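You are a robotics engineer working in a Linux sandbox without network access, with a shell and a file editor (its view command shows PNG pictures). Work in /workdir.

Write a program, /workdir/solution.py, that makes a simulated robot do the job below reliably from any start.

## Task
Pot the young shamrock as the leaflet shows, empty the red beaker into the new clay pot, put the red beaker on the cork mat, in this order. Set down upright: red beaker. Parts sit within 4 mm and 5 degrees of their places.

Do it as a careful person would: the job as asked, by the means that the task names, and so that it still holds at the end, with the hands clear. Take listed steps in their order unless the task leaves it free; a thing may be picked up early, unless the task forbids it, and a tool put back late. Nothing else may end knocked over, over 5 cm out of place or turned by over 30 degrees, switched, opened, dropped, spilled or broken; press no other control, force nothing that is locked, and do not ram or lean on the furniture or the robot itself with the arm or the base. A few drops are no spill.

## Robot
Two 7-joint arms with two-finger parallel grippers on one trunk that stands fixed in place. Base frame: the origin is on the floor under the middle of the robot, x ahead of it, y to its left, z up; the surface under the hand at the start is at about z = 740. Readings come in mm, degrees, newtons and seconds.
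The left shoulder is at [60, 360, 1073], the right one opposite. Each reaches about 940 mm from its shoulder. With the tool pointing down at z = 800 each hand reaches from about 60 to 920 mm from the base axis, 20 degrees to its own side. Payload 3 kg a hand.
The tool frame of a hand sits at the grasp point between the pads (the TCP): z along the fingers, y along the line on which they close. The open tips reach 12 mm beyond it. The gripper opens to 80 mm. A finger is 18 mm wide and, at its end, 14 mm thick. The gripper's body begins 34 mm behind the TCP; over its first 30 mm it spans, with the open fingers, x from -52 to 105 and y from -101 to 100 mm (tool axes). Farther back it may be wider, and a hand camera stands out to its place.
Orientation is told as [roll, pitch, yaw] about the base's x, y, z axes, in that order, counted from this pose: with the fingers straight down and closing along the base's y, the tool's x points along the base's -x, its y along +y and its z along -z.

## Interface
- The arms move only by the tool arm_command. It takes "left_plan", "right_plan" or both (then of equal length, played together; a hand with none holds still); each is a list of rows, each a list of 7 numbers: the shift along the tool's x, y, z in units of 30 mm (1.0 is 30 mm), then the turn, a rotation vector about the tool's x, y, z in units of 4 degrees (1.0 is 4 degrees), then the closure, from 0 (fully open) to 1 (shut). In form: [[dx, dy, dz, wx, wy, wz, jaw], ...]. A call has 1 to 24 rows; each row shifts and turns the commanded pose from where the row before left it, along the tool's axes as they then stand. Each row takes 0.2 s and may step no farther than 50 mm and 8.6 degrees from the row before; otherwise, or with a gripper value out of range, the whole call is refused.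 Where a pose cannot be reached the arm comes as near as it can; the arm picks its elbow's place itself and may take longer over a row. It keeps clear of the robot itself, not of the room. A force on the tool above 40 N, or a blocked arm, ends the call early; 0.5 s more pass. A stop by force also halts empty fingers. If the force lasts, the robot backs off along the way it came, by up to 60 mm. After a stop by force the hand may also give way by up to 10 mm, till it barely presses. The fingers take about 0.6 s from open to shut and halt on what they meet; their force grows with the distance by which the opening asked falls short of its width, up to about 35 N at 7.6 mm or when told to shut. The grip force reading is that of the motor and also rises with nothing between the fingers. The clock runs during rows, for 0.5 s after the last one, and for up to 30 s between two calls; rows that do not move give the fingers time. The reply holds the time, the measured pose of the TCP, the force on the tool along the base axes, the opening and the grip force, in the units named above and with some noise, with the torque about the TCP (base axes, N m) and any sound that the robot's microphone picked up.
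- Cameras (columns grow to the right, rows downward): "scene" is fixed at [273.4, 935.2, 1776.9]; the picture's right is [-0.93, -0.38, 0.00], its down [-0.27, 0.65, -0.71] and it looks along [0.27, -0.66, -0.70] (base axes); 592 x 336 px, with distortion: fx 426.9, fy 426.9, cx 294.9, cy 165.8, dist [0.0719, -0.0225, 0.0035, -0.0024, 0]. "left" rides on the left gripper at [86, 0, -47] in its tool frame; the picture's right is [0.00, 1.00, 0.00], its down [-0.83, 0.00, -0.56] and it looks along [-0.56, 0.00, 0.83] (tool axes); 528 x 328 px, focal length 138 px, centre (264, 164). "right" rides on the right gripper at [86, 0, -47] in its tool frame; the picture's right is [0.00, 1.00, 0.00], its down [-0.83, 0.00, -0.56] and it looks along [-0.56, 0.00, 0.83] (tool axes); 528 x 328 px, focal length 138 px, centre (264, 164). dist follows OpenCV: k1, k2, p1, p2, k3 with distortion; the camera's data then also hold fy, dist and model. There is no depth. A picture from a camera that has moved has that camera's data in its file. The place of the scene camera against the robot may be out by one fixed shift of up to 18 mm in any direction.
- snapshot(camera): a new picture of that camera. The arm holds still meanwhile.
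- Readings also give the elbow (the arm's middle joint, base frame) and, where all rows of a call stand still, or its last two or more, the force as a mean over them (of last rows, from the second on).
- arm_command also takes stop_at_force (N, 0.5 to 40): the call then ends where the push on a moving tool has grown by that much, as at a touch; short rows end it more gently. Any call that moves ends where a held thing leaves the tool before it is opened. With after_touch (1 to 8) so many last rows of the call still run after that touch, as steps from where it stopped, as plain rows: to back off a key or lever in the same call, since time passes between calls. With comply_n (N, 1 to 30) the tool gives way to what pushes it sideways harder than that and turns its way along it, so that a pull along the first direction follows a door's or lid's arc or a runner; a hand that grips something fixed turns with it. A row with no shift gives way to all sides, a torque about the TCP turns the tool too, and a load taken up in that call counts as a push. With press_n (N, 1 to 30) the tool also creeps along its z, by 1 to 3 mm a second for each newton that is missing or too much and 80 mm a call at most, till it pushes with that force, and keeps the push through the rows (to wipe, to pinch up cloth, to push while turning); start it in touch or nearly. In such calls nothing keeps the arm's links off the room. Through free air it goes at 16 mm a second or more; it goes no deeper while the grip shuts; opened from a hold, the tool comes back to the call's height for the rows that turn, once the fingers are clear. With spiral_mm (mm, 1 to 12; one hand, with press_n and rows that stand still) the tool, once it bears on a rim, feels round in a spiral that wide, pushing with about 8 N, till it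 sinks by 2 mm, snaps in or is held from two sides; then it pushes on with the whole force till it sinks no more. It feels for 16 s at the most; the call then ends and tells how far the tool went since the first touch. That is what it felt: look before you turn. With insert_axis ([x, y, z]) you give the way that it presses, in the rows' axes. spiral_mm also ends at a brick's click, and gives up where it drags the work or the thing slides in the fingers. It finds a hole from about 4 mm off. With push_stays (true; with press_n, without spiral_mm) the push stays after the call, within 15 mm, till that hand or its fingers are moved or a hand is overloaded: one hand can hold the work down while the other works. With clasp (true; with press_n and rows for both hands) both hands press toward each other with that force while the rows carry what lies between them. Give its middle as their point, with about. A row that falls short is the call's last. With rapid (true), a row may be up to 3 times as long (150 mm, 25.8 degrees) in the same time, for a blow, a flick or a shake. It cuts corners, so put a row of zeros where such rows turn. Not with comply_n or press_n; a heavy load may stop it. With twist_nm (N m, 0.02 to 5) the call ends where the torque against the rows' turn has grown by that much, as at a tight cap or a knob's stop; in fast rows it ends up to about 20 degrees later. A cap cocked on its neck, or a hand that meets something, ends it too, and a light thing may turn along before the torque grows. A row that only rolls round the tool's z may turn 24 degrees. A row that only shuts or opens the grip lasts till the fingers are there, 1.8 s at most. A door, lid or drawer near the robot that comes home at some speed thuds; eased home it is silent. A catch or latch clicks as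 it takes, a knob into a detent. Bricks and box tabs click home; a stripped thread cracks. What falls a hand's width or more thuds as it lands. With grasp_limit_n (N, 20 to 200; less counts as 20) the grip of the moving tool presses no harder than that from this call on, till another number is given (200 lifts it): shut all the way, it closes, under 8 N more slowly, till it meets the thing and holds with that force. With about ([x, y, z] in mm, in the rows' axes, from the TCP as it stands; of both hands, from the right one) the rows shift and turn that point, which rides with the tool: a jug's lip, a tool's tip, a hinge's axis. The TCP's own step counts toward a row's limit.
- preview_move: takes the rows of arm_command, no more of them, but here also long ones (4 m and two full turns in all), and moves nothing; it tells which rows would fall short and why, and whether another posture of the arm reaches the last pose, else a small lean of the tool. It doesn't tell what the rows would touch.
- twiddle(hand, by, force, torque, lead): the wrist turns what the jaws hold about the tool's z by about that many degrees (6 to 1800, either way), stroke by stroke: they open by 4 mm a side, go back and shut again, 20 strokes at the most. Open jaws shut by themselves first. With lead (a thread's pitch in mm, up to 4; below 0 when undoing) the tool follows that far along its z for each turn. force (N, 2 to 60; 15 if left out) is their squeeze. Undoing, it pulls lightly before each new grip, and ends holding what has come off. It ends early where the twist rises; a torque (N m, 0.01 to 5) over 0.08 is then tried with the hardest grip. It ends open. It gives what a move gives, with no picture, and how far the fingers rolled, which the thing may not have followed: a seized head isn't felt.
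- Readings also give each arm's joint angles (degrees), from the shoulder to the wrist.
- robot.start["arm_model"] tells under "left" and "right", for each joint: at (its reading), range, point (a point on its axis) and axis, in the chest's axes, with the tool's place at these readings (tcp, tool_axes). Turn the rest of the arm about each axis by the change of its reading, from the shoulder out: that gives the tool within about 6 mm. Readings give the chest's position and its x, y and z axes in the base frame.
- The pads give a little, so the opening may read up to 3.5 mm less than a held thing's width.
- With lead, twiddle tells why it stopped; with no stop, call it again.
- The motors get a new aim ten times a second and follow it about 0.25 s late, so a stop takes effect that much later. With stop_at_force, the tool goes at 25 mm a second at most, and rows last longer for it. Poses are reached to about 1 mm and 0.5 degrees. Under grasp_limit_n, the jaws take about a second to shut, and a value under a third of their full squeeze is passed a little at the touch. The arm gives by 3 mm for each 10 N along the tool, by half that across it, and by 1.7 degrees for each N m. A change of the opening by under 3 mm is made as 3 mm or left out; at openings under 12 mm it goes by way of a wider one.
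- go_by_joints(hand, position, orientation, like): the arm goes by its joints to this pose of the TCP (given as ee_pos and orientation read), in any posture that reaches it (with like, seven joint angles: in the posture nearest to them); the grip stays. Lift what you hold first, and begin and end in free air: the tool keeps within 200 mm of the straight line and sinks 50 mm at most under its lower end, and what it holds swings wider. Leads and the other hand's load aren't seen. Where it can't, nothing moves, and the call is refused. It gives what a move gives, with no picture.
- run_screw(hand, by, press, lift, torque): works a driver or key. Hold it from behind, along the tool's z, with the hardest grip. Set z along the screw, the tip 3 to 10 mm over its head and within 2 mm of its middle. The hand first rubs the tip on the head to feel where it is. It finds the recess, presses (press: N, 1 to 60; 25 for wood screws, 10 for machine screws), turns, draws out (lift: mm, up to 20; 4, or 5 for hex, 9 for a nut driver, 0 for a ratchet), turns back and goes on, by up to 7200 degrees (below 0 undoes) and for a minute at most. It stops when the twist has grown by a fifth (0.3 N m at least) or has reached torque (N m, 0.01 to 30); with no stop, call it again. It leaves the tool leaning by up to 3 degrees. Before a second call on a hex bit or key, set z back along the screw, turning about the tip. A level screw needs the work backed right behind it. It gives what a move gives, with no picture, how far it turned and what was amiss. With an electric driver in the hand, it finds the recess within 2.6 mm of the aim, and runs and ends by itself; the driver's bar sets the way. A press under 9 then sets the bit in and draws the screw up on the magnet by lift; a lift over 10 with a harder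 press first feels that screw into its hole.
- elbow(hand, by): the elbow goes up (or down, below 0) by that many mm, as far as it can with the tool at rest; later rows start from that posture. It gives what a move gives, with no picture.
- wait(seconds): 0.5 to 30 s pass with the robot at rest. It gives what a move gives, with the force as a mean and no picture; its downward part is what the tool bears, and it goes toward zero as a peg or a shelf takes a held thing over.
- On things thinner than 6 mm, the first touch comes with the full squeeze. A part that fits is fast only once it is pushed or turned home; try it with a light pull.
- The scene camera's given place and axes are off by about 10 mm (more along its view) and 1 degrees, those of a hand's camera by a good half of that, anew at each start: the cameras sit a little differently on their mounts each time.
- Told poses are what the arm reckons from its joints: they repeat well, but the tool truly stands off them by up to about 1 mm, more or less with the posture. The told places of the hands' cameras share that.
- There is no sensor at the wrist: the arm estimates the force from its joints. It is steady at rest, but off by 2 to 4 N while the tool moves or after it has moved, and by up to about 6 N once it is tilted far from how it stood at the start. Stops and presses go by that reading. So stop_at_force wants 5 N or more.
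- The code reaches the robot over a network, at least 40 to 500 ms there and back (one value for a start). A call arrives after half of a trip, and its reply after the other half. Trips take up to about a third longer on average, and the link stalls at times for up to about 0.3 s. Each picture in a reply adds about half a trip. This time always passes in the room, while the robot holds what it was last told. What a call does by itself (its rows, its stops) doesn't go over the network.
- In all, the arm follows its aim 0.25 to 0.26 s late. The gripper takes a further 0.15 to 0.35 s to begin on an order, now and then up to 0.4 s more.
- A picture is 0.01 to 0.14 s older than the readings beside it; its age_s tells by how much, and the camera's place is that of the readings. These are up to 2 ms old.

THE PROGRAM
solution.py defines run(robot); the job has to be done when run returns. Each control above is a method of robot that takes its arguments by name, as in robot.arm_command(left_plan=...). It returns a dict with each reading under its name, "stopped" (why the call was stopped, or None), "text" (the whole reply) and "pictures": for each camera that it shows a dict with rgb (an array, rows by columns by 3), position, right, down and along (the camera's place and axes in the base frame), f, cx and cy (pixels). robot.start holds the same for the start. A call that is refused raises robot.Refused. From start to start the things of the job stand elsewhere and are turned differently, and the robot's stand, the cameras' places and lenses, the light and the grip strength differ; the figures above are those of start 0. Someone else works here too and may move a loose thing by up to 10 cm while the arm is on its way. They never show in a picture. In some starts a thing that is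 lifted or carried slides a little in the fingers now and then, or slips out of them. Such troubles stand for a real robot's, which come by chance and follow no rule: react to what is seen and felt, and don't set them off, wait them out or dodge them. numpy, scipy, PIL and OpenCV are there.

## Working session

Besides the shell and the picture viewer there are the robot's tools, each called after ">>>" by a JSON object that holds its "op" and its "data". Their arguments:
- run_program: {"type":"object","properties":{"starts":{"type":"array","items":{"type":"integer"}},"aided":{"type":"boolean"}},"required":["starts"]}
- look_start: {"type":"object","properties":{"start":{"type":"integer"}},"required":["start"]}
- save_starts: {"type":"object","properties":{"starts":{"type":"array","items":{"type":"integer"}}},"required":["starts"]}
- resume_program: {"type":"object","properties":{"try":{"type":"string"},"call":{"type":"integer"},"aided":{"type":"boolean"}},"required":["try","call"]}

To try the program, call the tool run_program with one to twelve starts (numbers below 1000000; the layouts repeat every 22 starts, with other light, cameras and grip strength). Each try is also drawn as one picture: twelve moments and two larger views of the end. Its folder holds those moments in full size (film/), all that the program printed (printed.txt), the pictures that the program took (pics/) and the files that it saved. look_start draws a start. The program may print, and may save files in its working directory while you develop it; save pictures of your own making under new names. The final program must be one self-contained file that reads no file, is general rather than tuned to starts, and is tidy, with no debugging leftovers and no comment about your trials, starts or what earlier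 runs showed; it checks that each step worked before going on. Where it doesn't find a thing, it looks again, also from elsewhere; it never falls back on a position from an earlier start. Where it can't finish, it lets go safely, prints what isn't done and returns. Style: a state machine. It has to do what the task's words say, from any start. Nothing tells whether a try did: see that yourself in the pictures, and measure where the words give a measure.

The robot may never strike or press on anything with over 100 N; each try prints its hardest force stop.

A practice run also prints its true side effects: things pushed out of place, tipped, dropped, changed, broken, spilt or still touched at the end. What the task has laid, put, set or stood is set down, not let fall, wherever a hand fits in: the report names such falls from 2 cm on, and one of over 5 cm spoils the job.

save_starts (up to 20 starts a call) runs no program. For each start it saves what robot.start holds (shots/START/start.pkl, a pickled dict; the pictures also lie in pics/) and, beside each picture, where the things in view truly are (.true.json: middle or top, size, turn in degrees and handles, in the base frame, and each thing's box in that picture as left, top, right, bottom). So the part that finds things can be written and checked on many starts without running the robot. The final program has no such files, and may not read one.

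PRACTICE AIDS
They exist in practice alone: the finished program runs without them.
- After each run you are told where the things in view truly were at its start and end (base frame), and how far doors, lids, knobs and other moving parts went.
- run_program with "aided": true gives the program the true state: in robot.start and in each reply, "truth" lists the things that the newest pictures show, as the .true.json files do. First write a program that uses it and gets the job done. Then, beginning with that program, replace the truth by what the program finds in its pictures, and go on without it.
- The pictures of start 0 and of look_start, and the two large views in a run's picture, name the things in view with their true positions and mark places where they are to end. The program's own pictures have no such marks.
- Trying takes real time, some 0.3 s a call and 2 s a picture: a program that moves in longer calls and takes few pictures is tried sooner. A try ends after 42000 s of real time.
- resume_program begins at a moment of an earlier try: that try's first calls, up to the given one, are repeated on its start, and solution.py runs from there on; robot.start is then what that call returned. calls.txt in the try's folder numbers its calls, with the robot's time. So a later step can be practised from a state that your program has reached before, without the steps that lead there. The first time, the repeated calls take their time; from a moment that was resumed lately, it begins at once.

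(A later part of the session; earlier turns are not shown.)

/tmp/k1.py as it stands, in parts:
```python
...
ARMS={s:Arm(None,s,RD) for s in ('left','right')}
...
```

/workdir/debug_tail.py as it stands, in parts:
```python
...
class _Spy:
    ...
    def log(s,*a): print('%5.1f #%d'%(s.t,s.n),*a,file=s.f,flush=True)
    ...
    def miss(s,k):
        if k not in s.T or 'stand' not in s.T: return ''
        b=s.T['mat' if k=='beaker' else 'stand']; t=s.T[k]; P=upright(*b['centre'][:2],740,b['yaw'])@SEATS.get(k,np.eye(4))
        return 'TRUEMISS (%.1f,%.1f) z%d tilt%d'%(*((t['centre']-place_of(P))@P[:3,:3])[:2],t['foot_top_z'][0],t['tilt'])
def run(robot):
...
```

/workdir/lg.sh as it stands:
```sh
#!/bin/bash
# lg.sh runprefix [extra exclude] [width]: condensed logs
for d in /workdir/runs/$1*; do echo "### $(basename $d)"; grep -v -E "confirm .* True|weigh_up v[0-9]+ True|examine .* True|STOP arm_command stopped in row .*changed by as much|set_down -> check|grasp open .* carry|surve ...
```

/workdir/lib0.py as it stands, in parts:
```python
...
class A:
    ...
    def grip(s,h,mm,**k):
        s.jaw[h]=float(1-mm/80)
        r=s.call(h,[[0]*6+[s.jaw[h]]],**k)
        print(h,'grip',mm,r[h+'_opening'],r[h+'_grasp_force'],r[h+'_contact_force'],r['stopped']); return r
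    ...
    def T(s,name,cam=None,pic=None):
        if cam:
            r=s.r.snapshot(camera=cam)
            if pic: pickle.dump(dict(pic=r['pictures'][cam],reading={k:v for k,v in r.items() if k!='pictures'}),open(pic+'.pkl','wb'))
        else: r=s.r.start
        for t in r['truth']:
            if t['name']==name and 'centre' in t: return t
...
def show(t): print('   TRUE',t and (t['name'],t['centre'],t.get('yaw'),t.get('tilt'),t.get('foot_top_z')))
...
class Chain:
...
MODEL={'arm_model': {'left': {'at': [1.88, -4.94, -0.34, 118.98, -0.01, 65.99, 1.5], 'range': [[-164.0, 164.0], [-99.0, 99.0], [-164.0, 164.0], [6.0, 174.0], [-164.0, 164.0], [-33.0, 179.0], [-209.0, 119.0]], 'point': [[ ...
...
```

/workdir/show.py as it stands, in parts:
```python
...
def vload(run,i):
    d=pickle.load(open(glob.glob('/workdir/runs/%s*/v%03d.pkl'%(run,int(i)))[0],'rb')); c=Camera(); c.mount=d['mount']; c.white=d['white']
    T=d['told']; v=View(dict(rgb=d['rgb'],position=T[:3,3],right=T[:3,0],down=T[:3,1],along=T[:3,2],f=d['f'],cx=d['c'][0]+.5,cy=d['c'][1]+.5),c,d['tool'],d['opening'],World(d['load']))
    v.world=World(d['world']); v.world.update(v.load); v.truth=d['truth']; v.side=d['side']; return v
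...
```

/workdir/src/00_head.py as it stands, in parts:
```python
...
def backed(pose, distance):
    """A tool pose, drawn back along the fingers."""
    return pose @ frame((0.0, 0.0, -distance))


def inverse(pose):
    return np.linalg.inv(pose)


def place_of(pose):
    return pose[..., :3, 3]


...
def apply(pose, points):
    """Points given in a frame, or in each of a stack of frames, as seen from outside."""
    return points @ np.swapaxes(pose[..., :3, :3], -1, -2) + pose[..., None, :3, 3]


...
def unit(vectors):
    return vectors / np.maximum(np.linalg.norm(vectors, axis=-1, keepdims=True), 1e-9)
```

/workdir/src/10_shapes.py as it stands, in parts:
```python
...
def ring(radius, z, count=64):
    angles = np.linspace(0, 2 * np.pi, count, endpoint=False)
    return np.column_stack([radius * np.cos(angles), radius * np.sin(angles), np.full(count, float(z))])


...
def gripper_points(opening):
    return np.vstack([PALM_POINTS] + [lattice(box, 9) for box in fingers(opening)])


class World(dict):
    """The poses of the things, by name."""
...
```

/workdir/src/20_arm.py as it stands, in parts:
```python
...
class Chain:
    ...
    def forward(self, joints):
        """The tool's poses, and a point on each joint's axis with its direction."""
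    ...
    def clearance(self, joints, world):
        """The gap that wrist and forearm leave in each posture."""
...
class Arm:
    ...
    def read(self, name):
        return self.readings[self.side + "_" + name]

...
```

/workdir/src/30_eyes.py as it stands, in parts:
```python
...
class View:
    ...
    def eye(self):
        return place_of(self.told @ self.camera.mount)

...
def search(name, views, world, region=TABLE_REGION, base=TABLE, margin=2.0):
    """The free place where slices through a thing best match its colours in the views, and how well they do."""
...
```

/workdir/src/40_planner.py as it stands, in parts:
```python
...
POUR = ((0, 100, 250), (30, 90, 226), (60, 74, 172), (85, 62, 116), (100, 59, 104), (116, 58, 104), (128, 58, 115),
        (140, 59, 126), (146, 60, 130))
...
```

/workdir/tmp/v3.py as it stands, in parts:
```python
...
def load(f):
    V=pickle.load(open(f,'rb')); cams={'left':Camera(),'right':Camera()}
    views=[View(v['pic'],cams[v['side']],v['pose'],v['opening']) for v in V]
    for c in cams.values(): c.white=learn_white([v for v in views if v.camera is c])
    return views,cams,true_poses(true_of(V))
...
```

>>> {"op": "run_program", "data": {"starts": [8,9,10,11,12,13], "aided": true}}

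```text
start 8: the program ran to its end; ended at 612 s after 389 calls; force stops 0; side effects: something was spilt; picture: runs/052_start8/film.png
truly, at the start (base frame, mm): wooden pot stand middle [644.0, -73.0, 750.0], turned -92.0 degrees; yellow name label middle [609.0, -264.0, 769.0], turned -98.0 degrees; glazed saucer middle [855.0, 298.0, 753.0], turned -52.0 degrees; new clay pot middle [633.0, 181.0, 783.0], turned 176.0 degrees; drainage disc middle [805.0, 76.0, 746.0], turned 131.0 degrees; coir disc middle [857.0, -25.0, 747.0], turned -115.0 degrees; young shamrock middle [901.0, -130.0, 763.0], turned -116.0 degrees; red beaker middle [705.0, -257.0, 810.0], turned -72.0 degrees; cork mat top [732.0, -480.0, 745.0], turned -73.0 degrees; little label block middle [609.0, -264.0, 750.0], turned -98.0 degrees
truly, at the end (base frame, mm): wooden pot stand middle [644.0, -73.0, 750.0], turned -92.0 degrees; yellow name label middle [556.0, -71.0, 769.0], turned -92.0 degrees; glazed saucer middle [659.0, -74.0, 759.0], turned -111.0 degrees; new clay pot middle [657.0, -70.0, 795.0], turned 173.0 degrees; young shamrock middle [658.0, -68.0, 807.0], turned 42.0 degrees; red beaker middle [730.0, -481.0, 816.0], turned -69.0 degrees; cork mat top [732.0, -480.0, 745.0], turned -73.0 degrees
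truly, parts that move: fourth young leaf tuft turns from -45 (shut) to 60 (open) degrees: 0 at the start, -30.4 to 0 on the way, -0.1 at the end; fifth young leaf tuft turns from -45 (shut) to 60 (open) degrees: 0 at the start, -33 to 0.5 on the way, -0.4 at the end; third young leaf tuft turns from -45 (shut) to 60 (open) degrees: 0 at the start, 0 to 7.4 on the way, 0 at the end; first young leaf tuft turns from -45 (shut) to 60 (open) degrees: 0 at the start, -18.2 to 0 on the way, -0.6 at the end; second young leaf tuft turns from -45 (shut) to 60 (open) degrees: 0 at the start, -18.7 to 0 on the way, -0.5 at the end

start 9: the program ran to its end; ended at 302 s after 149 calls; force stops 0; side effects: none; picture: runs/052_start9/film.png
truly, at the start (base frame, mm): wooden pot stand middle [608.0, 9.0, 750.0], turned -2.0 degrees; yellow name label middle [612.0, -154.0, 769.0], turned -101.0 degrees; glazed saucer middle [620.0, 215.0, 753.0], turned -87.0 degrees; new clay pot middle [828.0, 218.0, 783.0], turned -86.0 degrees; drainage disc middle [716.0, 345.0, 746.0], turned -166.0 degrees; coir disc middle [884.0, 352.0, 747.0], turned 17.0 degrees; young shamrock middle [746.0, 82.0, 763.0], turned -90.0 degrees; red beaker middle [750.0, -309.0, 810.0], turned -45.0 degrees; cork mat top [611.0, -377.0, 745.0], turned -118.0 degrees; fourth young leaf tuft middle [725.0, 98.0, 836.0], turned to 0.0 degrees (shut -45.0, open 60.0); fifth young leaf tuft middle [723.0, 67.0, 834.0], turned to 0.0 degrees (shut -45.0, open 60.0); third young leaf tuft middle [753.0, 107.0, 838.0], turned to 0.0 degrees (shut -45.0, open 60.0); first young leaf tuft middle [754.0, 54.0, 830.0], turned to 0.0 degrees (shut -45.0, open 60.0); second young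 leaf tuft middle [774.0, 82.0, 834.0], turned to 0.0 degrees (shut -45.0, open 60.0); little label block middle [612.0, -154.0, 750.0], turned -101.0 degrees
truly, at the end (base frame, mm): wooden pot stand middle [608.0, 9.0, 750.0], turned -2.0 degrees; yellow name label middle [612.0, -154.0, 769.0], turned -101.0 degrees; glazed saucer middle [620.0, 215.0, 753.0], turned -87.0 degrees; new clay pot middle [828.0, 218.0, 783.0], turned -86.0 degrees; drainage disc middle [716.0, 345.0, 746.0], turned -166.0 degrees; coir disc middle [884.0, 352.0, 747.0], turned 17.0 degrees; young shamrock middle [746.0, 82.0, 763.0], turned -90.0 degrees; red beaker middle [750.0, -309.0, 810.0], turned -45.0 degrees; cork mat top [611.0, -377.0, 745.0], turned -118.0 degrees; cork mat middle [611.0, -377.0, 743.0], turned -118.0 degrees
truly, parts that move: fourth young leaf tuft turns from -45 (shut) to 60 (open) degrees: 0 at the start, 0 to 0 on the way, 0 at the end; fifth young leaf tuft turns from -45 (shut) to 60 (open) degrees: 0 at the start, 0 to 0 on the way, 0 at the end; third young leaf tuft turns from -45 (shut) to 60 (open) degrees: 0 at the start, 0 to 0 on the way, 0 at the end; first young leaf tuft turns from -45 (shut) to 60 (open) degrees: 0 at the start, 0 to 0 on the way, 0 at the end; second young leaf tuft turns from -45 (shut) to 60 (open) degrees: 0 at the start, 0 to 0 on the way, 0 at the end
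Stopped: too many tries at the saucer
saucer: not done
pot: not done
drainage disc: not done
coir disc: not done
shamrock: not done
label: not done
soil: not done
beaker: not done

start 10: the program ran to its end; ended at 738 s after 333 calls; force stops 0; side effects: none; picture: runs/052_start10/film.png
truly, at the start (base frame, mm): wooden pot stand middle [811.0, -81.0, 750.0], turned -161.0 degrees; yellow name label middle [648.0, -86.0, 769.0], turned -95.0 degrees; glazed saucer middle [614.0, 257.0, 753.0], turned -95.0 degrees; new clay pot middle [815.0, 276.0, 783.0], turned 168.0 degrees; drainage disc middle [599.0, 392.0, 746.0], turned 75.0 degrees; coir disc middle [842.0, 442.0, 747.0], turned 24.0 degrees; young shamrock middle [781.0, -320.0, 763.0], turned 138.0 degrees; red beaker middle [557.0, -79.0, 810.0], turned -76.0 degrees; cork mat top [616.0, -222.0, 745.0], turned -95.0 degrees; first young leaf tuft middle [755.0, -307.0, 830.0], turned to 0.0 degrees (shut -45.0, open 60.0); fifth young leaf tuft middle [785.0, -293.0, 834.0], turned to 0.0 degrees (shut -45.0, open 60.0); second young leaf tuft middle [763.0, -341.0, 834.0], turned to 0.0 degrees (shut -45.0, open 60.0); third young leaf tuft middle [795.0, -342.0, 838.0], turned to 0.0 degrees (shut -45.0, open 60.0); fourth young leaf tuft middle [807.0, -315.0, 836.0], turned to 0.0 degrees (shut -45.0, open 60.0)
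truly, at the end (base frame, mm): wooden pot stand middle [811.0, -81.0, 750.0], turned -161.0 degrees; yellow name label middle [783.0, 2.0, 769.0], turned -161.0 degrees; glazed saucer middle [816.0, -96.0, 759.0], turned -141.0 degrees; new clay pot middle [816.0, -96.0, 795.0], turned 34.0 degrees; young shamrock middle [818.0, -97.0, 807.0], turned 165.0 degrees; red beaker middle [613.0, -222.0, 816.0], turned -74.0 degrees; cork mat top [616.0, -222.0, 745.0], turned -95.0 degrees
truly, parts that move: first young leaf tuft turns from -45 (shut) to 60 (open) degrees: 0 at the start, -4 to 0 on the way, -0.6 at the end; fifth young leaf tuft turns from -45 (shut) to 60 (open) degrees: 0 at the start, -33.5 to 0 on the way, -0.5 at the end; second young leaf tuft turns from -45 (shut) to 60 (open) degrees: 0 at the start, -18.8 to 0.3 on the way, -0.6 at the end; third young leaf tuft turns from -45 (shut) to 60 (open) degrees: 0 at the start, 0 to 0.3 on the way, 0.1 at the end; fourth young leaf tuft turns from -45 (shut) to 60 (open) degrees: 0 at the start, 0 to 1.8 on the way, 0.2 at the end

start 11: the program ran to its end; ended at 1022 s after 613 calls; force stops 0; side effects: none; picture: runs/052_start11/film.png
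truly, at the start (base frame, mm): wooden pot stand middle [816.0, -64.0, 750.0], turned -80.0 degrees; yellow name label middle [618.0, -166.0, 769.0], turned -115.0 degrees; glazed saucer middle [624.0, 147.0, 753.0], turned -173.0 degrees; new clay pot middle [834.0, 158.0, 783.0], turned -66.0 degrees; drainage disc middle [648.0, 360.0, 746.0], turned -155.0 degrees; coir disc middle [553.0, 382.0, 747.0], turned 111.0 degrees; young shamrock middle [774.0, -291.0, 763.0], turned 130.0 degrees; red beaker middle [779.0, -395.0, 810.0], turned 159.0 degrees; cork mat top [638.0, -369.0, 745.0], turned -94.0 degrees; second young leaf tuft middle [753.0, -309.0, 834.0], turned to 0.0 degrees (shut -45.0, open 60.0); first young leaf tuft middle [750.0, -274.0, 830.0], turned to 0.0 degrees (shut -45.0, open 60.0); third young leaf tuft middle [784.0, -315.0, 838.0], turned to 0.0 degrees (shut -45.0, open 60.0); fifth young leaf tuft middle [782.0, -265.0, 834.0], turned to 0.0 degrees (shut -45.0, open 60.0); fourth young leaf tuft middle [801.0, -290.0, 836.0], turned to 0.0 degrees (shut -45.0, open 60.0); cork mat middle [638.0, -369.0, 743.0], turned -94.0 degrees; little label block middle [618.0, -166.0, 750.0], turned -115.0 degrees
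truly, at the end (base frame, mm): wooden pot stand middle [816.0, -64.0, 750.0], turned -80.0 degrees; yellow name label middle [730.0, -79.0, 769.0], turned -80.0 degrees; glazed saucer middle [832.0, -62.0, 759.0], turned 168.0 degrees; new clay pot middle [832.0, -63.0, 795.0], turned -89.0 degrees; young shamrock middle [831.0, -62.0, 807.0], turned 155.0 degrees; red beaker middle [581.0, 0.0, 810.0], turned -126.0 degrees; cork mat top [638.0, -369.0, 745.0], turned -94.0 degrees; cork mat middle [638.0, -369.0, 743.0], turned -94.0 degrees
truly, parts that move: second young leaf tuft turns from -45 (shut) to 60 (open) degrees: 0 at the start, -13.8 to 0 on the way, -0.6 at the end; first young leaf tuft turns from -45 (shut) to 60 (open) degrees: 0 at the start, -0.6 to 0 on the way, -0.5 at the end; third young leaf tuft turns from -45 (shut) to 60 (open) degrees: 0 at the start, 0 to 0 on the way, 0 at the end; fifth young leaf tuft turns from -45 (shut) to 60 (open) degrees: 0 at the start, -29.8 to 0 on the way, -0.5 at the end; fourth young leaf tuft turns from -45 (shut) to 60 (open) degrees: 0 at the start, 0 to 0 on the way, 0 at the end
Stopped: too many tries at the soil
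soil: not done
beaker: not done

start 12: the program ran to its end; ended at 587 s after 278 calls; force stops 0; side effects: none; picture: runs/052_start12/film.png
truly, at the start (base frame, mm): wooden pot stand middle [731.0, 28.0, 750.0], turned 70.0 degrees; yellow name label middle [681.0, -157.0, 769.0], turned -85.0 degrees; glazed saucer middle [685.0, 309.0, 753.0], turned -176.0 degrees; new clay pot middle [851.0, 290.0, 783.0], turned 89.0 degrees; drainage disc middle [594.0, 445.0, 746.0], turned -104.0 degrees; coir disc middle [731.0, 514.0, 747.0], turned -168.0 degrees; young shamrock middle [795.0, -197.0, 763.0], turned -58.0 degrees; red beaker middle [770.0, -323.0, 810.0], turned 75.0 degrees; cork mat top [619.0, -321.0, 745.0], turned 61.0 degrees; fourth young leaf tuft middle [768.0, -194.0, 836.0], turned to 0.0 degrees (shut -45.0, open 60.0); fifth young leaf tuft middle [784.0, -222.0, 834.0], turned to 0.0 degrees (shut -45.0, open 60.0); third young leaf tuft middle [788.0, -172.0, 838.0], turned to 0.0 degrees (shut -45.0, open 60.0); first young leaf tuft middle [817.0, -216.0, 830.0], turned to 0.0 degrees (shut -45.0, open 60.0); second young leaf tuft middle [818.0, -182.0, 834.0], turned to 0.0 degrees (shut -45.0, open 60.0)
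truly, at the end (base frame, mm): wooden pot stand middle [710.0, 41.0, 750.0], turned 44.0 degrees; yellow name label middle [770.0, -22.0, 769.0], turned 44.0 degrees; glazed saucer middle [698.0, 51.0, 759.0], turned 156.0 degrees; new clay pot middle [699.0, 52.0, 795.0], turned 41.0 degrees; coir disc middle [698.0, 53.0, 777.0], turned 129.0 degrees; young shamrock middle [698.0, 52.0, 807.0], turned 16.0 degrees; red beaker middle [619.0, -322.0, 816.0], turned 136.0 degrees; cork mat top [619.0, -321.0, 745.0], turned 61.0 degrees
truly, parts that move: fourth young leaf tuft turns from -45 (shut) to 60 (open) degrees: 0 at the start, -11.2 to 0 on the way, -0.6 at the end; fifth young leaf tuft turns from -45 (shut) to 60 (open) degrees: 0 at the start, -2.1 to 0 on the way, -0.4 at the end; third young leaf tuft turns from -45 (shut) to 60 (open) degrees: 0 at the start, -0.5 to 0 on the way, -0.5 at the end; first young leaf tuft turns from -45 (shut) to 60 (open) degrees: 0 at the start, -0.2 to 0 on the way, -0.2 at the end; second young leaf tuft turns from -45 (shut) to 60 (open) degrees: 0 at the start, -21.8 to 0 on the way, -0.6 at the end

start 13: the program ran to its end; ended at 556 s after 275 calls; force stops 0; side effects: none; picture: runs/052_start13/film.png
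truly, at the start (base frame, mm): wooden pot stand middle [805.0, -172.0, 750.0], turned -81.0 degrees; yellow name label middle [606.0, -288.0, 769.0], turned -100.0 degrees; glazed saucer middle [623.0, 104.0, 753.0], turned -31.0 degrees; new clay pot middle [827.0, 35.0, 783.0], turned -6.0 degrees; drainage disc middle [653.0, 277.0, 746.0], turned 17.0 degrees; coir disc middle [869.0, 288.0, 747.0], turned 35.0 degrees; young shamrock middle [762.0, -368.0, 763.0], turned -156.0 degrees; red beaker middle [850.0, -505.0, 810.0], turned 160.0 degrees; cork mat top [710.0, -528.0, 745.0], turned -115.0 degrees; first young leaf tuft middle [739.0, -386.0, 830.0], turned to 0.0 degrees (shut -45.0, open 60.0); fifth young leaf tuft middle [739.0, -353.0, 834.0], turned to 0.0 degrees (shut -45.0, open 60.0); second young leaf tuft middle [773.0, -393.0, 834.0], turned to 0.0 degrees (shut -45.0, open 60.0); fourth young leaf tuft middle [768.0, -342.0, 836.0], turned to 0.0 degrees (shut -45.0, open 60.0); third young leaf tuft middle [787.0, -364.0, 838.0], turned to 0.0 degrees (shut -45.0, open 60.0)
truly, at the end (base frame, mm): wooden pot stand middle [805.0, -172.0, 750.0], turned -81.0 degrees; yellow name label middle [719.0, -185.0, 769.0], turned -81.0 degrees; glazed saucer middle [821.0, -170.0, 759.0], turned -51.0 degrees; new clay pot middle [821.0, -169.0, 795.0], turned -29.0 degrees; coir disc middle [823.0, -169.0, 777.0], turned -121.0 degrees; young shamrock middle [824.0, -169.0, 807.0], turned -150.0 degrees; red beaker middle [710.0, -528.0, 816.0], turned 149.0 degrees; cork mat top [710.0, -528.0, 745.0], turned -115.0 degrees
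truly, parts that move: first young leaf tuft turns from -45 (shut) to 60 (open) degrees: 0 at the start, -4.6 to 0.8 on the way, 0.8 at the end; fifth young leaf tuft turns from -45 (shut) to 60 (open) degrees: 0 at the start, -28.7 to 0 on the way, -0.5 at the end; second young leaf tuft turns from -45 (shut) to 60 (open) degrees: 0 at the start, -18.3 to 0 on the way, -0.5 at the end; fourth young leaf tuft turns from -45 (shut) to 60 (open) degrees: 0 at the start, 0 to 0 on the way, 0 at the end; third young leaf tuft turns from -45 (shut) to 60 (open) degrees: 0 at the start, 0 to 0 on the way, 0 at the end
```

```bash
cd /workdir; ./lg.sh 052 'choose ==.*cost[0-9] +$|judge' 170
```

```text
### 052_start10
#26 choose == saucer: saucer right grip1 cost6 
#50 choose == pot: pot left grip0 cost4 
#53 MOVED pot [815.0, 276.0, 783.0] [-51. -34. 0.] yaw 0.0 tilt 0 arm_command tcp [-385. 204. 337.] -> [-18. -71. 84.]
#54 MOVED pot [764.0, 242.0, 783.0] [-15. -10. 0.] yaw 0.0 tilt 0 snapshot tcp [ 32. -37. 84.] -> [-764. -242. -783.]
#54 confirm v18 pot False s0.06/234 e(66.1,44.8,-0.3) 
#54 approach -> recover 
#59 find v20 pot True 0.53 s1.00/363 e(0.1,-0.1,-0.3) 
#59 seek v20 pot True e(0.1,-0.1,-0.3) 
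#59 choose == pot: pot left grip0 cost4 
#78 choose == drainage disc: drainage disc left grip1 cost6 ASIDE [560. 160. 740.] (10s cpu)
#99 choose == drainage disc: drainage disc right grip2 cost8 
#126 choose == coir disc: coir disc left grip9 cost15 
#154 choose == shamrock: shamrock right grip0 cost3 
#167 STOP arm_command stopped in row 5 (right hand): the held thing left the tool; the commanded pose is now the
#167 grasp open 30.1 -> recover intool [18.2 1. 17.9] 
#168 MOVED shamrock [775.0, -314.0, 764.0] [ 8. -2. -1.] yaw 7.0 tilt 0 arm_command tcp [ -3. 1. 104.] -> [ -3. 1. 104.]
#174 find v51 shamrock True 0.53 s0.43/108 e(-0.4,-0.5,0.0 y-148) 
#176 watch v52 doubted {'shamrock'} 
#176 seek v52 shamrock True e(-0.0,-0.6,0.0 y0) 
#176 choose == shamrock: shamrock right grip0 cost3 
#202 choose == label: beaker left grip0 cost4 ASIDE [560. 120. 740.]
#235 choose == label: label left grip3 cost8 
#256 choose == soil: beaker right grip0 cost5 
#282 seek v88 stand True e(1.2,-0.9,0.1 y-0) 
#284 confirm v89 pot False s0.04/56 e(0.4,-0.8,-0.8) 
#286 seek v90 stand True e(1.2,-0.9,0.1 y-0) 
#288 confirm v91 pot False s0.05/55 e(0.5,-0.9,-0.8) 
#290 seek v92 stand True e(1.2,-0.9,0.1 y-0) 
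#292 confirm v93 pot False s0.04/52 e(0.5,-0.8,-0.8) 
#294 seek v94 stand True e(1.2,-0.9,0.1 y-0) 
#296 confirm v95 pot False s0.02/54 e(0.5,-0.9,-0.8) 
#298 seek v96 stand True e(1.2,-0.9,0.1 y-0) 
#298 POUR az -132 plant-rel 63 e(0.5,-0.8,-0.8) e(2.9,-0.7,2.1 t0/1) (-1.1,2.4) z784
#312 seek v99 mat True e(0.3,-0.2,-0.5 y0) 
#333 END todo [] [] sauc (0.2,-0.2) z746 pot (0.2,-0.2) z752 drai (0.5,0.8) z759 coir (-1.4,1.4) z771 sham (-1.4,1.4) z784 labe (-0.5,-0.1) z747 beak (0.3,-3.0) z746
### 052_start11
#26 choose == saucer: saucer right grip1 cost6 
#30 MOVED saucer [624.0, 147.0, 753.0] [-5. 57. 1.] yaw 0.0 tilt 0 arm_command tcp [-78. 43. 142.] -> [-77. 45. 52.]
#31 confirm v12 saucer False s0.02/232 e(3.9,-57.1,-0.9) 
#31 approach -> recover 
#36 find v14 saucer True 0.91 s1.00/281 e(0.5,0.7,-0.9) 
#36 seek v14 saucer True e(0.5,0.7,-0.9) 
#36 choose == saucer: saucer right grip1 cost6 
#54 choose == pot: pot left grip1 cost3 
#77 choose == drainage disc: drainage disc left grip1 cost6 ASIDE [560. 160. 740.] (11s cpu)
#99 choose == drainage disc: drainage disc right grip4 cost10 
#125 choose == coir disc: coir disc left grip9 cost15 
#150 choose == shamrock: shamrock right grip0 cost3 
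#173 choose == label: label left grip0 cost5 
#193 choose == soil: beaker right grip0 cost5 
#221 find v70 stand False 0.00 s0.00/0 e(-240.1,-239.8,0.1 y80) 
#221 seek v70 stand False e(-0.1,0.2,0.1 y-0) 
#221 carry -> divert 
#232 watch v72 doubted {'stand'} 
#234 seek v73 stand True e(0.1,-0.4,0.1 y-0) 
#234 choose == soil: beaker right grip0 cost5 
#260 find v85 stand False 0.00 s0.00/0 e(-239.9,-240.4,0.1 y80) 
#260 seek v85 stand False e(0.1,-0.4,0.1 y-0) 
#260 carry -> divert 
#271 watch v87 doubted {'stand'} 
#273 seek v88 stand True e(0.4,-0.2,0.1 y-0) 
#273 choose == soil: beaker right grip0 cost5 
#302 find v100 stand False 0.00 s0.00/4 e(-239.6,-90.2,0.1 y80) 
#302 seek v100 stand False e(0.4,-0.2,0.1 y-0) 
#302 carry -> divert 
#315 watch v103 doubted {'stand'} 
#317 seek v104 stand True e(0.5,0.1,0.1 y-0) 
#317 choose == soil: beaker right grip0 cost5 
#346 find v116 stand False 0.00 s0.00/0 e(-239.5,-239.9,0.1 y80) 
#346 seek v116 stand False e(0.5,0.1,0.1 y-0) 
#346 carry -> divert 
#357 watch v118 doubted {'stand'} 
#359 seek v119 stand True e(0.1,-0.1,0.1 y-0) 
#359 choose == soil: beaker right grip0 cost5 
#388 find v131 stand False 0.00 s0.00/0 e(-239.9,-240.1,0.1 y80) 
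#388 seek v131 stand False e(0.1,-0.1,0.1 y-0) 
#388 carry -> divert 
#399 watch v133 doubted {'stand'} 
#401 seek v134 stand True e(0.6,-0.1,0.1 y-0) 
#401 choose == soil: beaker right grip0 cost5 
#430 find v146 stand False 0.00 s0.00/0 e(-239.4,-240.1,0.1 y80) 
#430 seek v146 stand False e(0.6,-0.1,0.1 y-0) 
#430 carry -> divert 
#441 watch v148 doubted {'stand'} 
#443 seek v149 stand True e(0.4,-0.1,0.1 y-0) 
#443 choose == soil: beaker right grip0 cost5 
#472 find v161 stand False 0.00 s0.00/0 e(-239.6,-240.1,0.1 y80) 
#472 seek v161 stand False e(0.4,-0.1,0.1 y-0) 
#472 carry -> divert 
#483 watch v163 doubted {'stand'} 
#485 seek v164 stand True e(0.6,-0.4,0.1 y-0) 
#485 choose == soil: beaker right grip0 cost5 
#514 find v176 stand False 0.00 s0.00/34 e(-239.4,-81.4,0.1 y80) 
#514 seek v176 stand False e(0.6,-0.4,0.1 y-0) 
#514 carry -> divert 
#525 watch v178 doubted {'stand'} 
#527 seek v179 stand True e(0.5,0.0,0.1 y-0) 
#527 choose == soil: beaker right grip0 cost5 
#556 find v191 stand False 0.00 s0.00/0 e(-239.5,-240.0,0.1 y80) 
#556 seek v191 stand False e(0.5,0.0,0.1 y-0) 
#556 carry -> divert 
#561 MOVED beaker [582.0, 0.0, 811.0] [ 7. 11. 0.] yaw -5.0 tilt 2 arm_command tcp [ -2. 1. -12.] -> [ -2. 1. -12.]
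#562 MOVED beaker [589.0, 11.0, 811.0] [-5. 4. -1.] yaw 6.0 tilt 0 arm_command tcp [ -9. -10. -12.] -> [-41. 22. -10.]
#567 watch v193 doubted {'stand'} 
#569 seek v194 stand True e(0.3,-0.1,0.1 y-0) 
#569 choose == soil: beaker right grip0 cost5 
#598 find v206 stand False 0.00 s0.00/0 e(-239.7,-240.1,0.1 y80) 
#598 seek v206 stand False e(0.3,-0.1,0.1 y-0) 
#598 carry -> divert 
#609 watch v208 doubted {'stand'} 
#611 seek v209 stand True e(0.6,0.1,0.1 y-0) 
#613 END todo ['soil', 'beaker'] [] sauc (0.8,0.1) z746 pot (1.8,-0.1) z752 drai (-0.2,0.3) z759 coir (1.8,-0.1) z771 sham (0.6,-0.9) z784 labe (-0.2,0.2) z747 beak (-364
### 052_start12
#26 choose == saucer: stand left grip3 cost4 ASIDE [712. 39. 740.]
#46 choose == saucer: saucer left grip1 cost6 
#72 choose == pot: pot left grip1 cost3 
#90 choose == pot: pot left grip1 cost2 
#94 confirm v32 pot False s0.55/242 e(-0.1,-0.6,-0.8) 
#94 approach -> recover 
#97 seek v33 pot True e(-0.8,-0.1,-0.8) 
#97 choose == drainage disc: drainage disc left grip1 cost7 
#119 choose == coir disc: coir disc left grip0 cost5 
#123 MOVED coir disc [731.0, 514.0, 747.0] [-90. 39. 0.] yaw -2.0 tilt 0 arm_command tcp [ 0. 1. 147.] -> [-0. 1. 57.]
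#124 confirm v40 coir disc False s0.00/106 e(90.4,-38.1,-1.0) 
#124 approach -> recover 
#129 find v42 coir disc True 0.72 s1.00/111 e(-0.5,0.5,-1.0) 
#129 seek v42 coir disc True e(-0.5,0.5,-1.0) 
#129 choose == coir disc: coir disc left grip0 cost6 
#152 choose == shamrock: shamrock right grip2 cost6 
#175 choose == label: label right grip4 cost10 
#197 choose == soil: beaker right grip0 cost5 
#224 seek v72 stand True e(-1.0,0.1,0.1 y-0) 
#226 confirm v73 pot False s0.33/42 e(-2.1,0.6,-0.8) 
#228 seek v74 stand True e(-1.0,0.1,0.1 y-0) 
#230 confirm v75 pot False s0.31/49 e(-2.1,0.7,-0.8) 
#232 seek v76 stand True e(-1.0,0.1,0.1 y-0) 
#234 confirm v77 pot False s0.38/45 e(-2.0,0.8,-0.8) 
#236 seek v78 stand True e(-1.0,0.1,0.1 y-0) 
#238 confirm v79 pot False s0.29/52 e(-2.1,0.6,-0.8) 
#240 seek v80 stand True e(-1.0,0.1,0.1 y-0) 
#240 POUR az -31 plant-rel 313 e(-1.7,1.3,-0.8) e(0.6,-0.6,0.7) (-0.3,-0.4) z784
#254 seek v83 mat True e(-0.6,-0.1,-0.5 y0) 
#278 END todo [] [] sauc (-1.7,-0.5) z746 pot (-0.3,-0.4) z752 drai (-0.3,1.0) z759 coir (-0.3,1.0) z771 sham (-1.0,0.2) z784 labe (-0.6,0.5) z747 beak (-0.9,-0.5) z746
### 052_start13
#26 choose == saucer: saucer right grip1 cost6 
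#47 choose == pot: pot right grip0 cost3 
#68 choose == drainage disc: drainage disc left grip1 cost5 ASIDE [600. 120. 740.] (11s cpu)
#89 choose == drainage disc: drainage disc right grip1 cost6 
#113 choose == coir disc: coir disc left grip4 cost9 ASIDE [640. 80. 740.]
#135 choose == coir disc: coir disc right grip0 cost6 
#159 choose == shamrock: shamrock right grip0 cost4 
#186 choose == label: label right grip4 cost10 
#210 choose == soil: beaker right grip0 cost5 
#234 seek v71 stand True e(0.8,-0.2,0.1 y0) 
#237 POUR az -141 plant-rel 8 e(-0.6,-0.4,-0.8) e(0.1,0.5,0.6) (2.7,0.8) z784
#249 seek v75 mat True e(-0.7,-1.2,-0.5 y-0) 
#275 END todo [] [] sauc (0.5,0.1) z746 pot (-0.5,0.3) z752 drai (-1.1,2.4) z759 coir (-0.1,2.2) z771 sham (0.0,3.2) z784 labe (-0.6,0.5) z747 beak (0.0,0.0) z746
### 052_start8
#26 choose == saucer: saucer left grip1 cost6 
#46 choose == pot: pot left grip1 cost3 
#64 choose == drainage disc: drainage disc left grip3 cost7 
#91 choose == coir disc: coir disc right grip9 cost15 
#101 MOVED pot [658.0, -73.0, 795.0] [-3. 7. 5.] yaw -4.0 tilt 7 arm_command tcp [183. 48. -18.] -> [194. 48. -35.]
#101 MOVED drainage disc [659.0, -72.0, 765.0] [-3. 4. 5.] yaw -4.0 tilt 7 arm_command tcp [182. 47. 12.] -> [193. 48. -5.]
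#103 MOVED pot [655.0, -66.0, 800.0] [1. 3. 1.] yaw 2.0 tilt 9 arm_command tcp [197. 42. -40.] -> [196. 41. -44.]
#105 MOVED drainage disc [657.0, -67.0, 771.0] [-2. 5. -6.] yaw -1.0 tilt 0 arm_command tcp [194. 42. -14.] -> [194. 42. 9.]
#108 confirm v35 pot False s0.29/186 e(3.3,-7.1,-0.8) 
#110 seek v36 stand True e(-1.6,-1.8,0.1 y-0) 
#112 confirm v37 pot False s0.22/188 e(1.7,-9.3,-0.8) 
#114 seek v38 stand True e(-1.6,-1.8,0.1 y-0) 
#116 confirm v39 pot False s0.20/186 e(3.7,-9.0,-0.8) 
#118 seek v40 stand True e(-1.6,-1.8,0.1 y-0) 
#120 confirm v41 pot False s0.23/188 e(2.7,-6.3,-0.8) 
#122 seek v42 stand True e(-1.6,-1.8,0.1 y-0) 
#124 confirm v43 pot False s0.26/187 e(3.2,-6.0,-0.8) 
#126 seek v44 stand True e(-1.6,-1.8,0.1 y-0) 
#130 set_down -> carry goal z807 (43.2,-21.5) z857 
#132 confirm v45 pot False s0.34/186 e(3.4,-5.8,-0.8) 
#134 seek v46 stand True e(-1.6,-1.8,0.1 y-0) 
#136 confirm v47 pot False s0.34/187 e(3.8,-5.9,-0.8) 
#138 seek v48 stand True e(-1.6,-1.8,0.1 y-0) 
#140 confirm v49 pot False s0.32/187 e(3.5,-6.2,-0.8) 
#142 seek v50 stand True e(-1.6,-1.8,0.1 y-0) 
#144 confirm v51 pot False s0.39/188 e(3.5,-5.9,-0.8) 
#146 seek v52 stand True e(-1.6,-1.8,0.1 y-0) 
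#148 confirm v53 pot False s0.28/188 e(3.1,-5.8,-0.8) 
#150 seek v54 stand True e(-1.6,-1.8,0.1 y-0) 
#154 set_down -> carry goal z807 (42.3,-22.5) z856 
#159 MOVED coir disc [659.0, -75.0, 813.0] [ -3. 2. -36.] yaw -1.0 tilt 0 arm_command tcp [ 3. -5. 10.] -> [ 3. -5. 10.]
#161 MOVED drainage disc [656.0, -64.0, 765.0] [ 0. -3. 0.] yaw 0.0 tilt 0 arm_command tcp [ 6. -16. 58.] -> [ 16. -36. 97.]
#166 choose == shamrock: shamrock right grip6 cost18 ASIDE [600. 140. 740.]
#188 choose == shamrock: shamrock left grip0 cost3 
#214 choose == shamrock: shamrock left grip0 cost2 
#237 choose == shamrock: shamrock left grip0 cost2 
#260 choose == shamrock: shamrock left grip0 cost2 
#283 choose == shamrock: shamrock left grip0 cost2 
#304 choose == label: label left grip0 cost8 
#322 choose == soil: beaker right grip0 cost4 
#348 seek v119 stand True e(-1.1,-0.6,0.1 y-0) 
#353 POUR az -33 plant-rel 285 e(2.1,-4.1,-0.8) e(-0.0,0.7,0.8) (-4.5,-1.1) z784
#365 seek v124 mat True e(-1.0,-0.0,-0.5 y0) 
#389 END todo [] [] sauc (0.5,-1.0) z746 pot (-3.5,-3.1) z752 drai (-6.4,-4.2) z759 coir (0.6,-4.0) z771 sham (-5.5,-2.2) z784 labe (1.1,-0.5) z747 beak (0.4,-2.2) z746
### 052_start9
#26 choose == saucer: saucer left grip1 cost6 
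#30 watch v12 doubted {'shamrock'} 
#30 approach -> recover 
#33 seek v13 saucer True e(1.2,-0.7,0.1) 
#37 find v15 shamrock True 0.51 s0.43/111 e(0.3,0.1,0.0 y90) 
#39 watch v16 doubted {'shamrock', 'saucer'} 
#39 seek v16 shamrock True e(-0.4,1.9,0.0 y0) 
#39 choose == saucer: saucer left grip1 cost6 
#41 watch v17 doubted {'shamrock'} 
#41 approach -> recover 
#44 seek v18 saucer True e(1.6,-0.5,0.1) 
#48 find v20 shamrock True 0.51 s0.47/111 e(1.5,0.4,0.0 y90) 
#50 watch v21 doubted {'shamrock', 'saucer'} 
#50 seek v21 shamrock True e(-0.8,-0.1,0.0 y-1) 
#50 choose == saucer: saucer left grip1 cost6 
#55 watch v22 doubted {'shamrock'} 
#55 approach -> recover 
#58 seek v23 saucer True e(1.9,-0.9,0.1) 
#62 find v25 shamrock True 0.51 s0.37/111 e(1.8,-0.2,0.0 y90) 
#64 watch v26 doubted {'shamrock', 'saucer'} 
#64 seek v26 shamrock True e(-0.6,1.5,0.0 y0) 
#64 choose == saucer: saucer left grip1 cost6 
#66 watch v27 doubted {'shamrock'} 
#66 approach -> recover 
#69 seek v28 saucer True e(1.6,-0.0,0.1) 
#73 find v30 shamrock True 0.51 s0.46/111 e(1.9,0.3,0.0 y90) 
#75 watch v31 doubted {'shamrock', 'saucer'} 
#75 seek v31 shamrock True e(-0.9,1.7,0.0 y-1) 
#75 choose == saucer: saucer left grip1 cost6 
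#77 watch v32 doubted {'shamrock'} 
#77 approach -> recover 
#80 seek v33 saucer True e(1.1,-0.5,0.1) 
#84 find v35 shamrock True 0.51 s0.50/111 e(1.8,0.9,0.0 y90) 
#86 watch v36 doubted {'shamrock', 'saucer'} 
#86 seek v36 shamrock True e(-0.7,0.1,0.0 y-1) 
#86 choose == saucer: saucer left grip1 cost6 
#91 watch v37 doubted {'shamrock'} 
#91 approach -> recover 
#94 seek v38 saucer True e(1.4,-0.9,0.1) 
#98 find v40 shamrock True 0.51 s0.47/111 e(2.0,0.9,0.0 y90) 
#100 watch v41 doubted {'shamrock', 'saucer'} 
#100 seek v41 shamrock True e(-0.7,1.2,0.0 y0) 
#100 choose == saucer: saucer left grip1 cost6 
#102 watch v42 doubted {'shamrock'} 
#102 approach -> recover 
#105 seek v43 saucer True e(1.1,-0.5,0.1) 
#109 find v45 shamrock True 0.52 s0.46/111 e(1.2,0.5,0.0 y90) 
#111 watch v46 doubted {'shamrock', 'saucer'} 
#111 seek v46 shamrock True e(-1.0,1.7,0.0 y0) 
#111 choose == saucer: saucer left grip1 cost6 
#113 watch v47 doubted {'shamrock'} 
#113 approach -> recover 
#116 seek v48 saucer True e(1.3,-0.5,0.1) 
#120 find v50 shamrock True 0.51 s0.48/111 e(0.9,0.3,0.0 y90) 
#122 watch v51 doubted {'shamrock', 'saucer'} 
#122 seek v51 shamrock True e(-0.2,-0.6,0.0 y-1) 
#122 choose == saucer: saucer left grip1 cost6 
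#127 watch v52 doubted {'shamrock'} 
#127 approach -> recover 
#130 seek v53 saucer True e(1.4,-0.5,0.1) 
#134 find v55 shamrock True 0.51 s0.47/113 e(1.3,0.5,0.0 y90) 
#136 watch v56 doubted {'shamrock', 'saucer'} 
#136 seek v56 shamrock True e(-0.6,1.7,0.0 y-1) 
#136 choose == saucer: saucer left grip1 cost6 
#138 watch v57 doubted {'shamrock'} 
#138 approach -> recover 
#141 seek v58 saucer True e(1.3,-0.6,0.1) 
#145 find v60 shamrock True 0.52 s0.50/111 e(0.6,-0.0,0.0 y90) 
#147 watch v61 doubted {'shamrock', 'saucer'} 
#147 seek v61 shamrock True e(-0.7,1.8,0.0 y-1) 
#149 END todo ['saucer', 'pot', 'drainage disc', 'coir disc', 'shamrock', 'label', 'soil', 'beaker'] [] sauc (4.8,190.3) z740 pot (212.6,200.6) z740 drai (96.2,323.6) z74
```

```bash
cd /workdir; cat > lg.py <<'E'
# lg.py runprefix [width]: one short block a run; repeated kinds of lines are counted
import sys,re,glob
W=int(sys.argv[2]) if len(sys.argv)>2 else 120
for d in sorted(glob.glob('/workdir/runs/%s*'%sys.argv[1]),key=lambda d:(d.split('_start')[0],int(d.split('start')[-1]))):
    seen={}; out=[]; steps=[]; end=''
    for l in open(d+'/log.txt'):
        l=re.sub(r'^ *[0-9.]+ ','',l.rstrip()); l=re.sub(r' +',' ',l).replace('TRUEMISS ','').replace(' tilt0','').replace(' disc','').replace('-0.0','0').replace('.0,',',').replace('.0)',')').replace('.0]',']')
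        if re.search(r'confirm .* True|weigh_up v\d+ True|examine .* True|changed by as much|set_down -> check|grasp open .* carry|survey|judge|REL |seek v\d+ (stand|mat) True|find v\d+ \S+ True|approach -> recover',l): continue
        m=re.match(r'#\d+ choose == (\w+): (\w+) (\w)\w+ grip(\d+) cost(\d+) (ASIDE)?',l)
        if m: steps.append('%s%s%s%s'%(m[2][:3],m[3].upper(),m[4],'*' if m[6] else '')); continue
        if ' END ' in l: end=re.sub(r' z\d+','',l.split('END todo')[1]).replace(' [] []',''); continue
        if ' POUR ' in l: steps.append('pour@'+l.split('plant-rel ')[1].split()[0]); continue
        l=re.sub(r'STOP arm_command stopped in row \d+ \(\w+ hand\): (the held thing left).*',r'\1',l); l=re.sub(r'\[[^]]*\] (\[[^]]*\]) yaw \S+',r'\1',l) if 'MOVED' in l else l
        k=re.sub(r'[-\d.]+|\[.*|e\(.*','',l)
        if k in seen: seen[k][1]+=1
        else: seen[k]=[l.replace('arm_command ','')[:W],1]; out.append(seen[k])
    print('###',d.split('/')[-1],' '.join(steps))
    for l,n in out: print(l+(' x%d'%n if n>1 else ''))
    print('END',end[:200])
E
cat > /tmp/q.py <<'E'
exec(open('/workdir/show.py').read().split("if __name__")[0])
import lib0
for i in (31,32,33):
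    d=pickle.load(open('runs/052_start8/v%03d.pkl'%i,'rb')); v=vload('052_start8',i); W=World({'pot':v.world['pot']})
    ch=Chain(lib0.MODEL[d['side']],[0,0,1072.9],np.eye(3)); R=apply(v.world['pot'],ring(70.7,85)); L=apply(inverse(v.tool),R)
    P,pts,ax=ch.forward(d['joints'][None]); T=inverse(v.tool)
    print(i,np.round(place_of(v.tool)),np.degrees(d['joints']).round(),'gap hand %.0f arm %.0f'%(W.clearance(v.tool[None],gripper_points(78),60,False)[0],ch.clearance(d['joints'][None],W)[0]),d['truth']['pot']['tilt'])
    k=np.hypot(L[:,0],L[:,1]).argmin(); print(L[np.arange(k-8,k+9,2)%64].round().tolist()); print('wrist',apply(T,pts[0,4:7]).round().tolist(),(ax[0,4:7]@T[:3,:3].T).round(2).tolist())
E
python3 /tmp/q.py; grep -E "#(9[1-9]|10[0-5]) " runs/052_start8/log.txt | cut -c7-140
```

```text
#91 confirm v30 stand True s0.83/84 e(-1.6,-1.8,0.1 y-0) 
#91 examine v30 drainage disc True s0.88/3600 e(-1.1,-1.4,-0.5) 
#91 judge drainage disc TRUEMISS (-1.5,-1.0) z759 tilt0 todo 5  
#91 choose == coir disc: coir disc right grip9 cost15  (1s cpu)
#98 confirm v31 coir disc True s1.00/122 e(-0.1,0.2,-1.0) 
#100 confirm v32 coir disc True s1.00/143 e(-0.1,0.2,-1.0) 
#101    MOVED pot [658.0, -73.0, 795.0] [-3.  7.  5.] yaw -4.0 tilt 7 arm_command tcp [183.  48. -18.] -> [194.  48. -35.]
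#101    MOVED drainage disc [659.0, -72.0, 765.0] [-3.  4.  5.] yaw -4.0 tilt 7 arm_command tcp [182.  47.  12.] -> [193.  48.  -5.]
#102 confirm v33 coir disc True s1.00/168 e(-0.6,0.5,-1.0) 
#103    MOVED pot [655.0, -66.0, 800.0] [1. 3. 1.] yaw 2.0 tilt 9 arm_command tcp [197.  42. -40.] -> [196.  41. -44.]
#105    MOVED drainage disc [657.0, -67.0, 771.0] [-2.  5. -6.] yaw -1.0 tilt 0 arm_command tcp [194.  42. -14.] -> [194.  42.   9.]Traceback (most recent call last):
  File "/tmp/q.py", line 5, in <module>
    ch=Chain(lib0.MODEL[d['side']],[0,0,1072.9],np.eye(3)); R=apply(v.world['pot'],ring(70.7,85)); L=apply(inverse(v.tool),R)
             ~~~~~~~~~~^^^^^^^^^^^
KeyError: 'right'
```

```bash
cd /workdir; python3 -c "
import lib0; print(type(lib0.MODEL),lib0.MODEL.keys())"; cat /tmp/k1.py | head -20; cat /tmp/pl1.py | head -40; ls shots/4
```

```text
<class 'dict'> dict_keys(['arm_model', 'chest position', 'chest axes'])
exec(open('/workdir/show.py').read().split("if __name__")[0])
import lib0
class R0: pass
RD=dict(lib0.MODEL); RD.setdefault('chest position',[0,0,1072.9]); RD.setdefault('chest axes',np.eye(3).tolist())
ARMS={s:Arm(None,s,RD) for s in ('left','right')}
def setarm(a,tool,q=None):
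    if q is None: q=a.chain.solve(tool[None])[0][0]
    RD[a.side+'_ee_pos']=place_of(tool); RD[a.side+'_orientation']=Rotation.from_matrix(tool[:3,:3]@POINTING_DOWN).as_euler('xyz',degrees=True); RD[a.side+'_joint angles']=np.degrees(q)
if __name__=='__main__':
    print(np.degrees(ARMS['left'].chain.low),np.degrees(ARMS['left'].chain.high))
    for run,ii in (('044_start1',(24,25,28,31,32,33)),('044_start2',(31,32,34,35,36,37)),('044_start5',(32,33)),('044_start7',(15,))):
        for i in ii:
            v=vload(run,i); a=ARMS[v.side]; q,s=a.chain.solve(v.tool[None]); P,pts,_=a.chain.forward(q)
            print(run,i,v.side,place_of(v.tool).round(),np.degrees(q[0]).round(),s.round(1),'wrist dist',np.linalg.norm(pts[0,5]-pts[0,1]).round())
exec(open('/tmp/pl.py').read())
for n in map(int,sys.argv[1:]):
    W=full(n); arms=arms_of(n); G=ground_of(W); s='%d '%n; t0=time.time()
    if not workable(arms,W,W['stand']):
        T=plan_stand(arms,W,G)
        if T: g=T.goals[0,0]; s+='STAND %s %.0fmm %.0fdeg '%(T.arm.side[0],*apart(g,W['stand'])); W['stand']=g
        else: s+='STAND NONE '
        s+='(%.0fs) '%(time.time()-t0)
    todo=list(SEATS)+['soil','beaker']
    for i,name in enumerate(todo):
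        t0=time.time(); thing='beaker' if name=='soil' else name
        goal=W['stand']@SEATS[name] if name in SEATS else shifted(W['mat'],UP*5.6)
        goals=pourings(W['pot']) if name=='soil' else placings(name,goal)
        s+=name[:4]+':'
        for _ in range(4):
            T=plan_step(arms,thing,goals,W,G,[k for k in todo[i:][::-1] if k not in('soil','label')])
            if not T: s+='NONE'; break
            gi=[k for k,g in enumerate(HANDLING[T.name].grips) if np.allclose(g.tool,T.grip)]
            s+='%s%d=%.0f'%(T.arm.side[0],gi[0],T.cost)
            if T.goals is goals: break
            W[T.name]=T.goals[0,0]; s+='[%s>%d,%d]'%(T.name[:2],*place_of(W[T.name])[:2])
        s+=' '+('(%.0fs) '%(time.time()-t0) if time.time()-t0>8 else '')
        if name!='soil': W[name]=goal
    print(s,flush=True)
pics
start.pkl
```

```bash
cd /workdir; sed -i "s/lib0.MODEL\[d/lib0.MODEL['arm_model'][d/" /tmp/q.py; python3 /tmp/q.py; ls runs/052_start8/film
```

```text
31 [829. -25. 797.] [  25.   66.   -2.   64.  -25.   25. -135.] gap hand 21 arm 25 0
[[-70.0, 76.0, -86.0], [-67.0, 62.0, -85.0], [-66.0, 48.0, -84.0], [-68.0, 35.0, -85.0], [-72.0, 21.0, -87.0], [-77.0, 9.0, -90.0], [-85.0, -1.0, -95.0], [-95.0, -10.0, -100.0], [-106.0, -16.0, -107.0]]
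wrist [[-62.0, 63.0, -207.0], [-62.0, 63.0, -207.0], [-0.0, -0.0, -100.0]] [[0.29, -0.3, 0.91], [-0.71, -0.7, -0.0], [-0.0, -0.0, 1.0]]
32 [841. -25. 776.] [  24.   72.   -1.   56.  -24.   27. -136.] gap hand 34 arm 25 0
[[-71.0, 75.0, -110.0], [-68.0, 62.0, -109.0], [-67.0, 48.0, -108.0], [-68.0, 34.0, -109.0], [-72.0, 21.0, -111.0], [-78.0, 9.0, -114.0], [-86.0, -1.0, -119.0], [-96.0, -10.0, -124.0], [-106.0, -16.0, -131.0]]
wrist [[-64.0, 60.0, -207.0], [-64.0, 60.0, -207.0], [-0.0, -1.0, -100.0]] [[0.32, -0.31, 0.89], [-0.69, -0.72, -0.0], [-0.0, -0.0, 1.0]]
33 [852. -24. 760.] [  24.   79.   -0.   46.  -24.   30. -139.] gap hand 40 arm 14 7
[[-72.0, 76.0, -130.0], [-69.0, 62.0, -129.0], [-68.0, 49.0, -128.0], [-69.0, 35.0, -129.0], [-73.0, 22.0, -131.0], [-79.0, 10.0, -134.0], [-87.0, -1.0, -139.0], [-96.0, -9.0, -144.0], [-107.0, -16.0, -151.0]]
wrist [[-66.0, 58.0, -207.0], [-66.0, 58.0, -207.0], [0.0, 0.0, -100.0]] [[0.37, -0.33, 0.87], [-0.66, -0.75, -0.0], [-0.0, 0.0, 1.0]]
00_0s.png
01_26s.png
02_64s.png
03_91s.png
04_115s.png
05_148s.png
06_206s.png
07_262s.png
08_329s.png
09_409s.png
10_506s.png
11_612s.png
```

```bash
cd /workdir; cat > /tmp/q.py <<'E'
exec(open('/tmp/k1.py').read().split("if __name__=='__main__'")[0])
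for s,a in ARMS.items():
    P,pts,ax=a.chain.forward(a.chain.at[None]); z=P[0,:3,2]; x6=unit(place_of(backed(P[0],207))-pts[0,5]); print(s,ax[0,5]@np.cross(z,x6),ax[0,4]@unit(pts[0,5]-pts[0,3]),np.degrees(a.chain.low).round(),np.degrees(a.chain.high).round())
E
python3 /tmp/q.py; python3 show.py k=1 cols=2 052_start9 12:sham 16:sauc 052_start11 69:stan 70:stan
```

```text
left -0.9999999501633359 -0.9776965371757718 [-164.  -99. -164.    6. -164.  -33. -209.] [164.  99. 164. 174. 164. 179. 119.]
right -0.9999996120809466 0.9776742880071917 [-164.  -99. -164.    6. -164.  -33. -209.] [164.  99. 164. 174. 164. 179. 119.]
```

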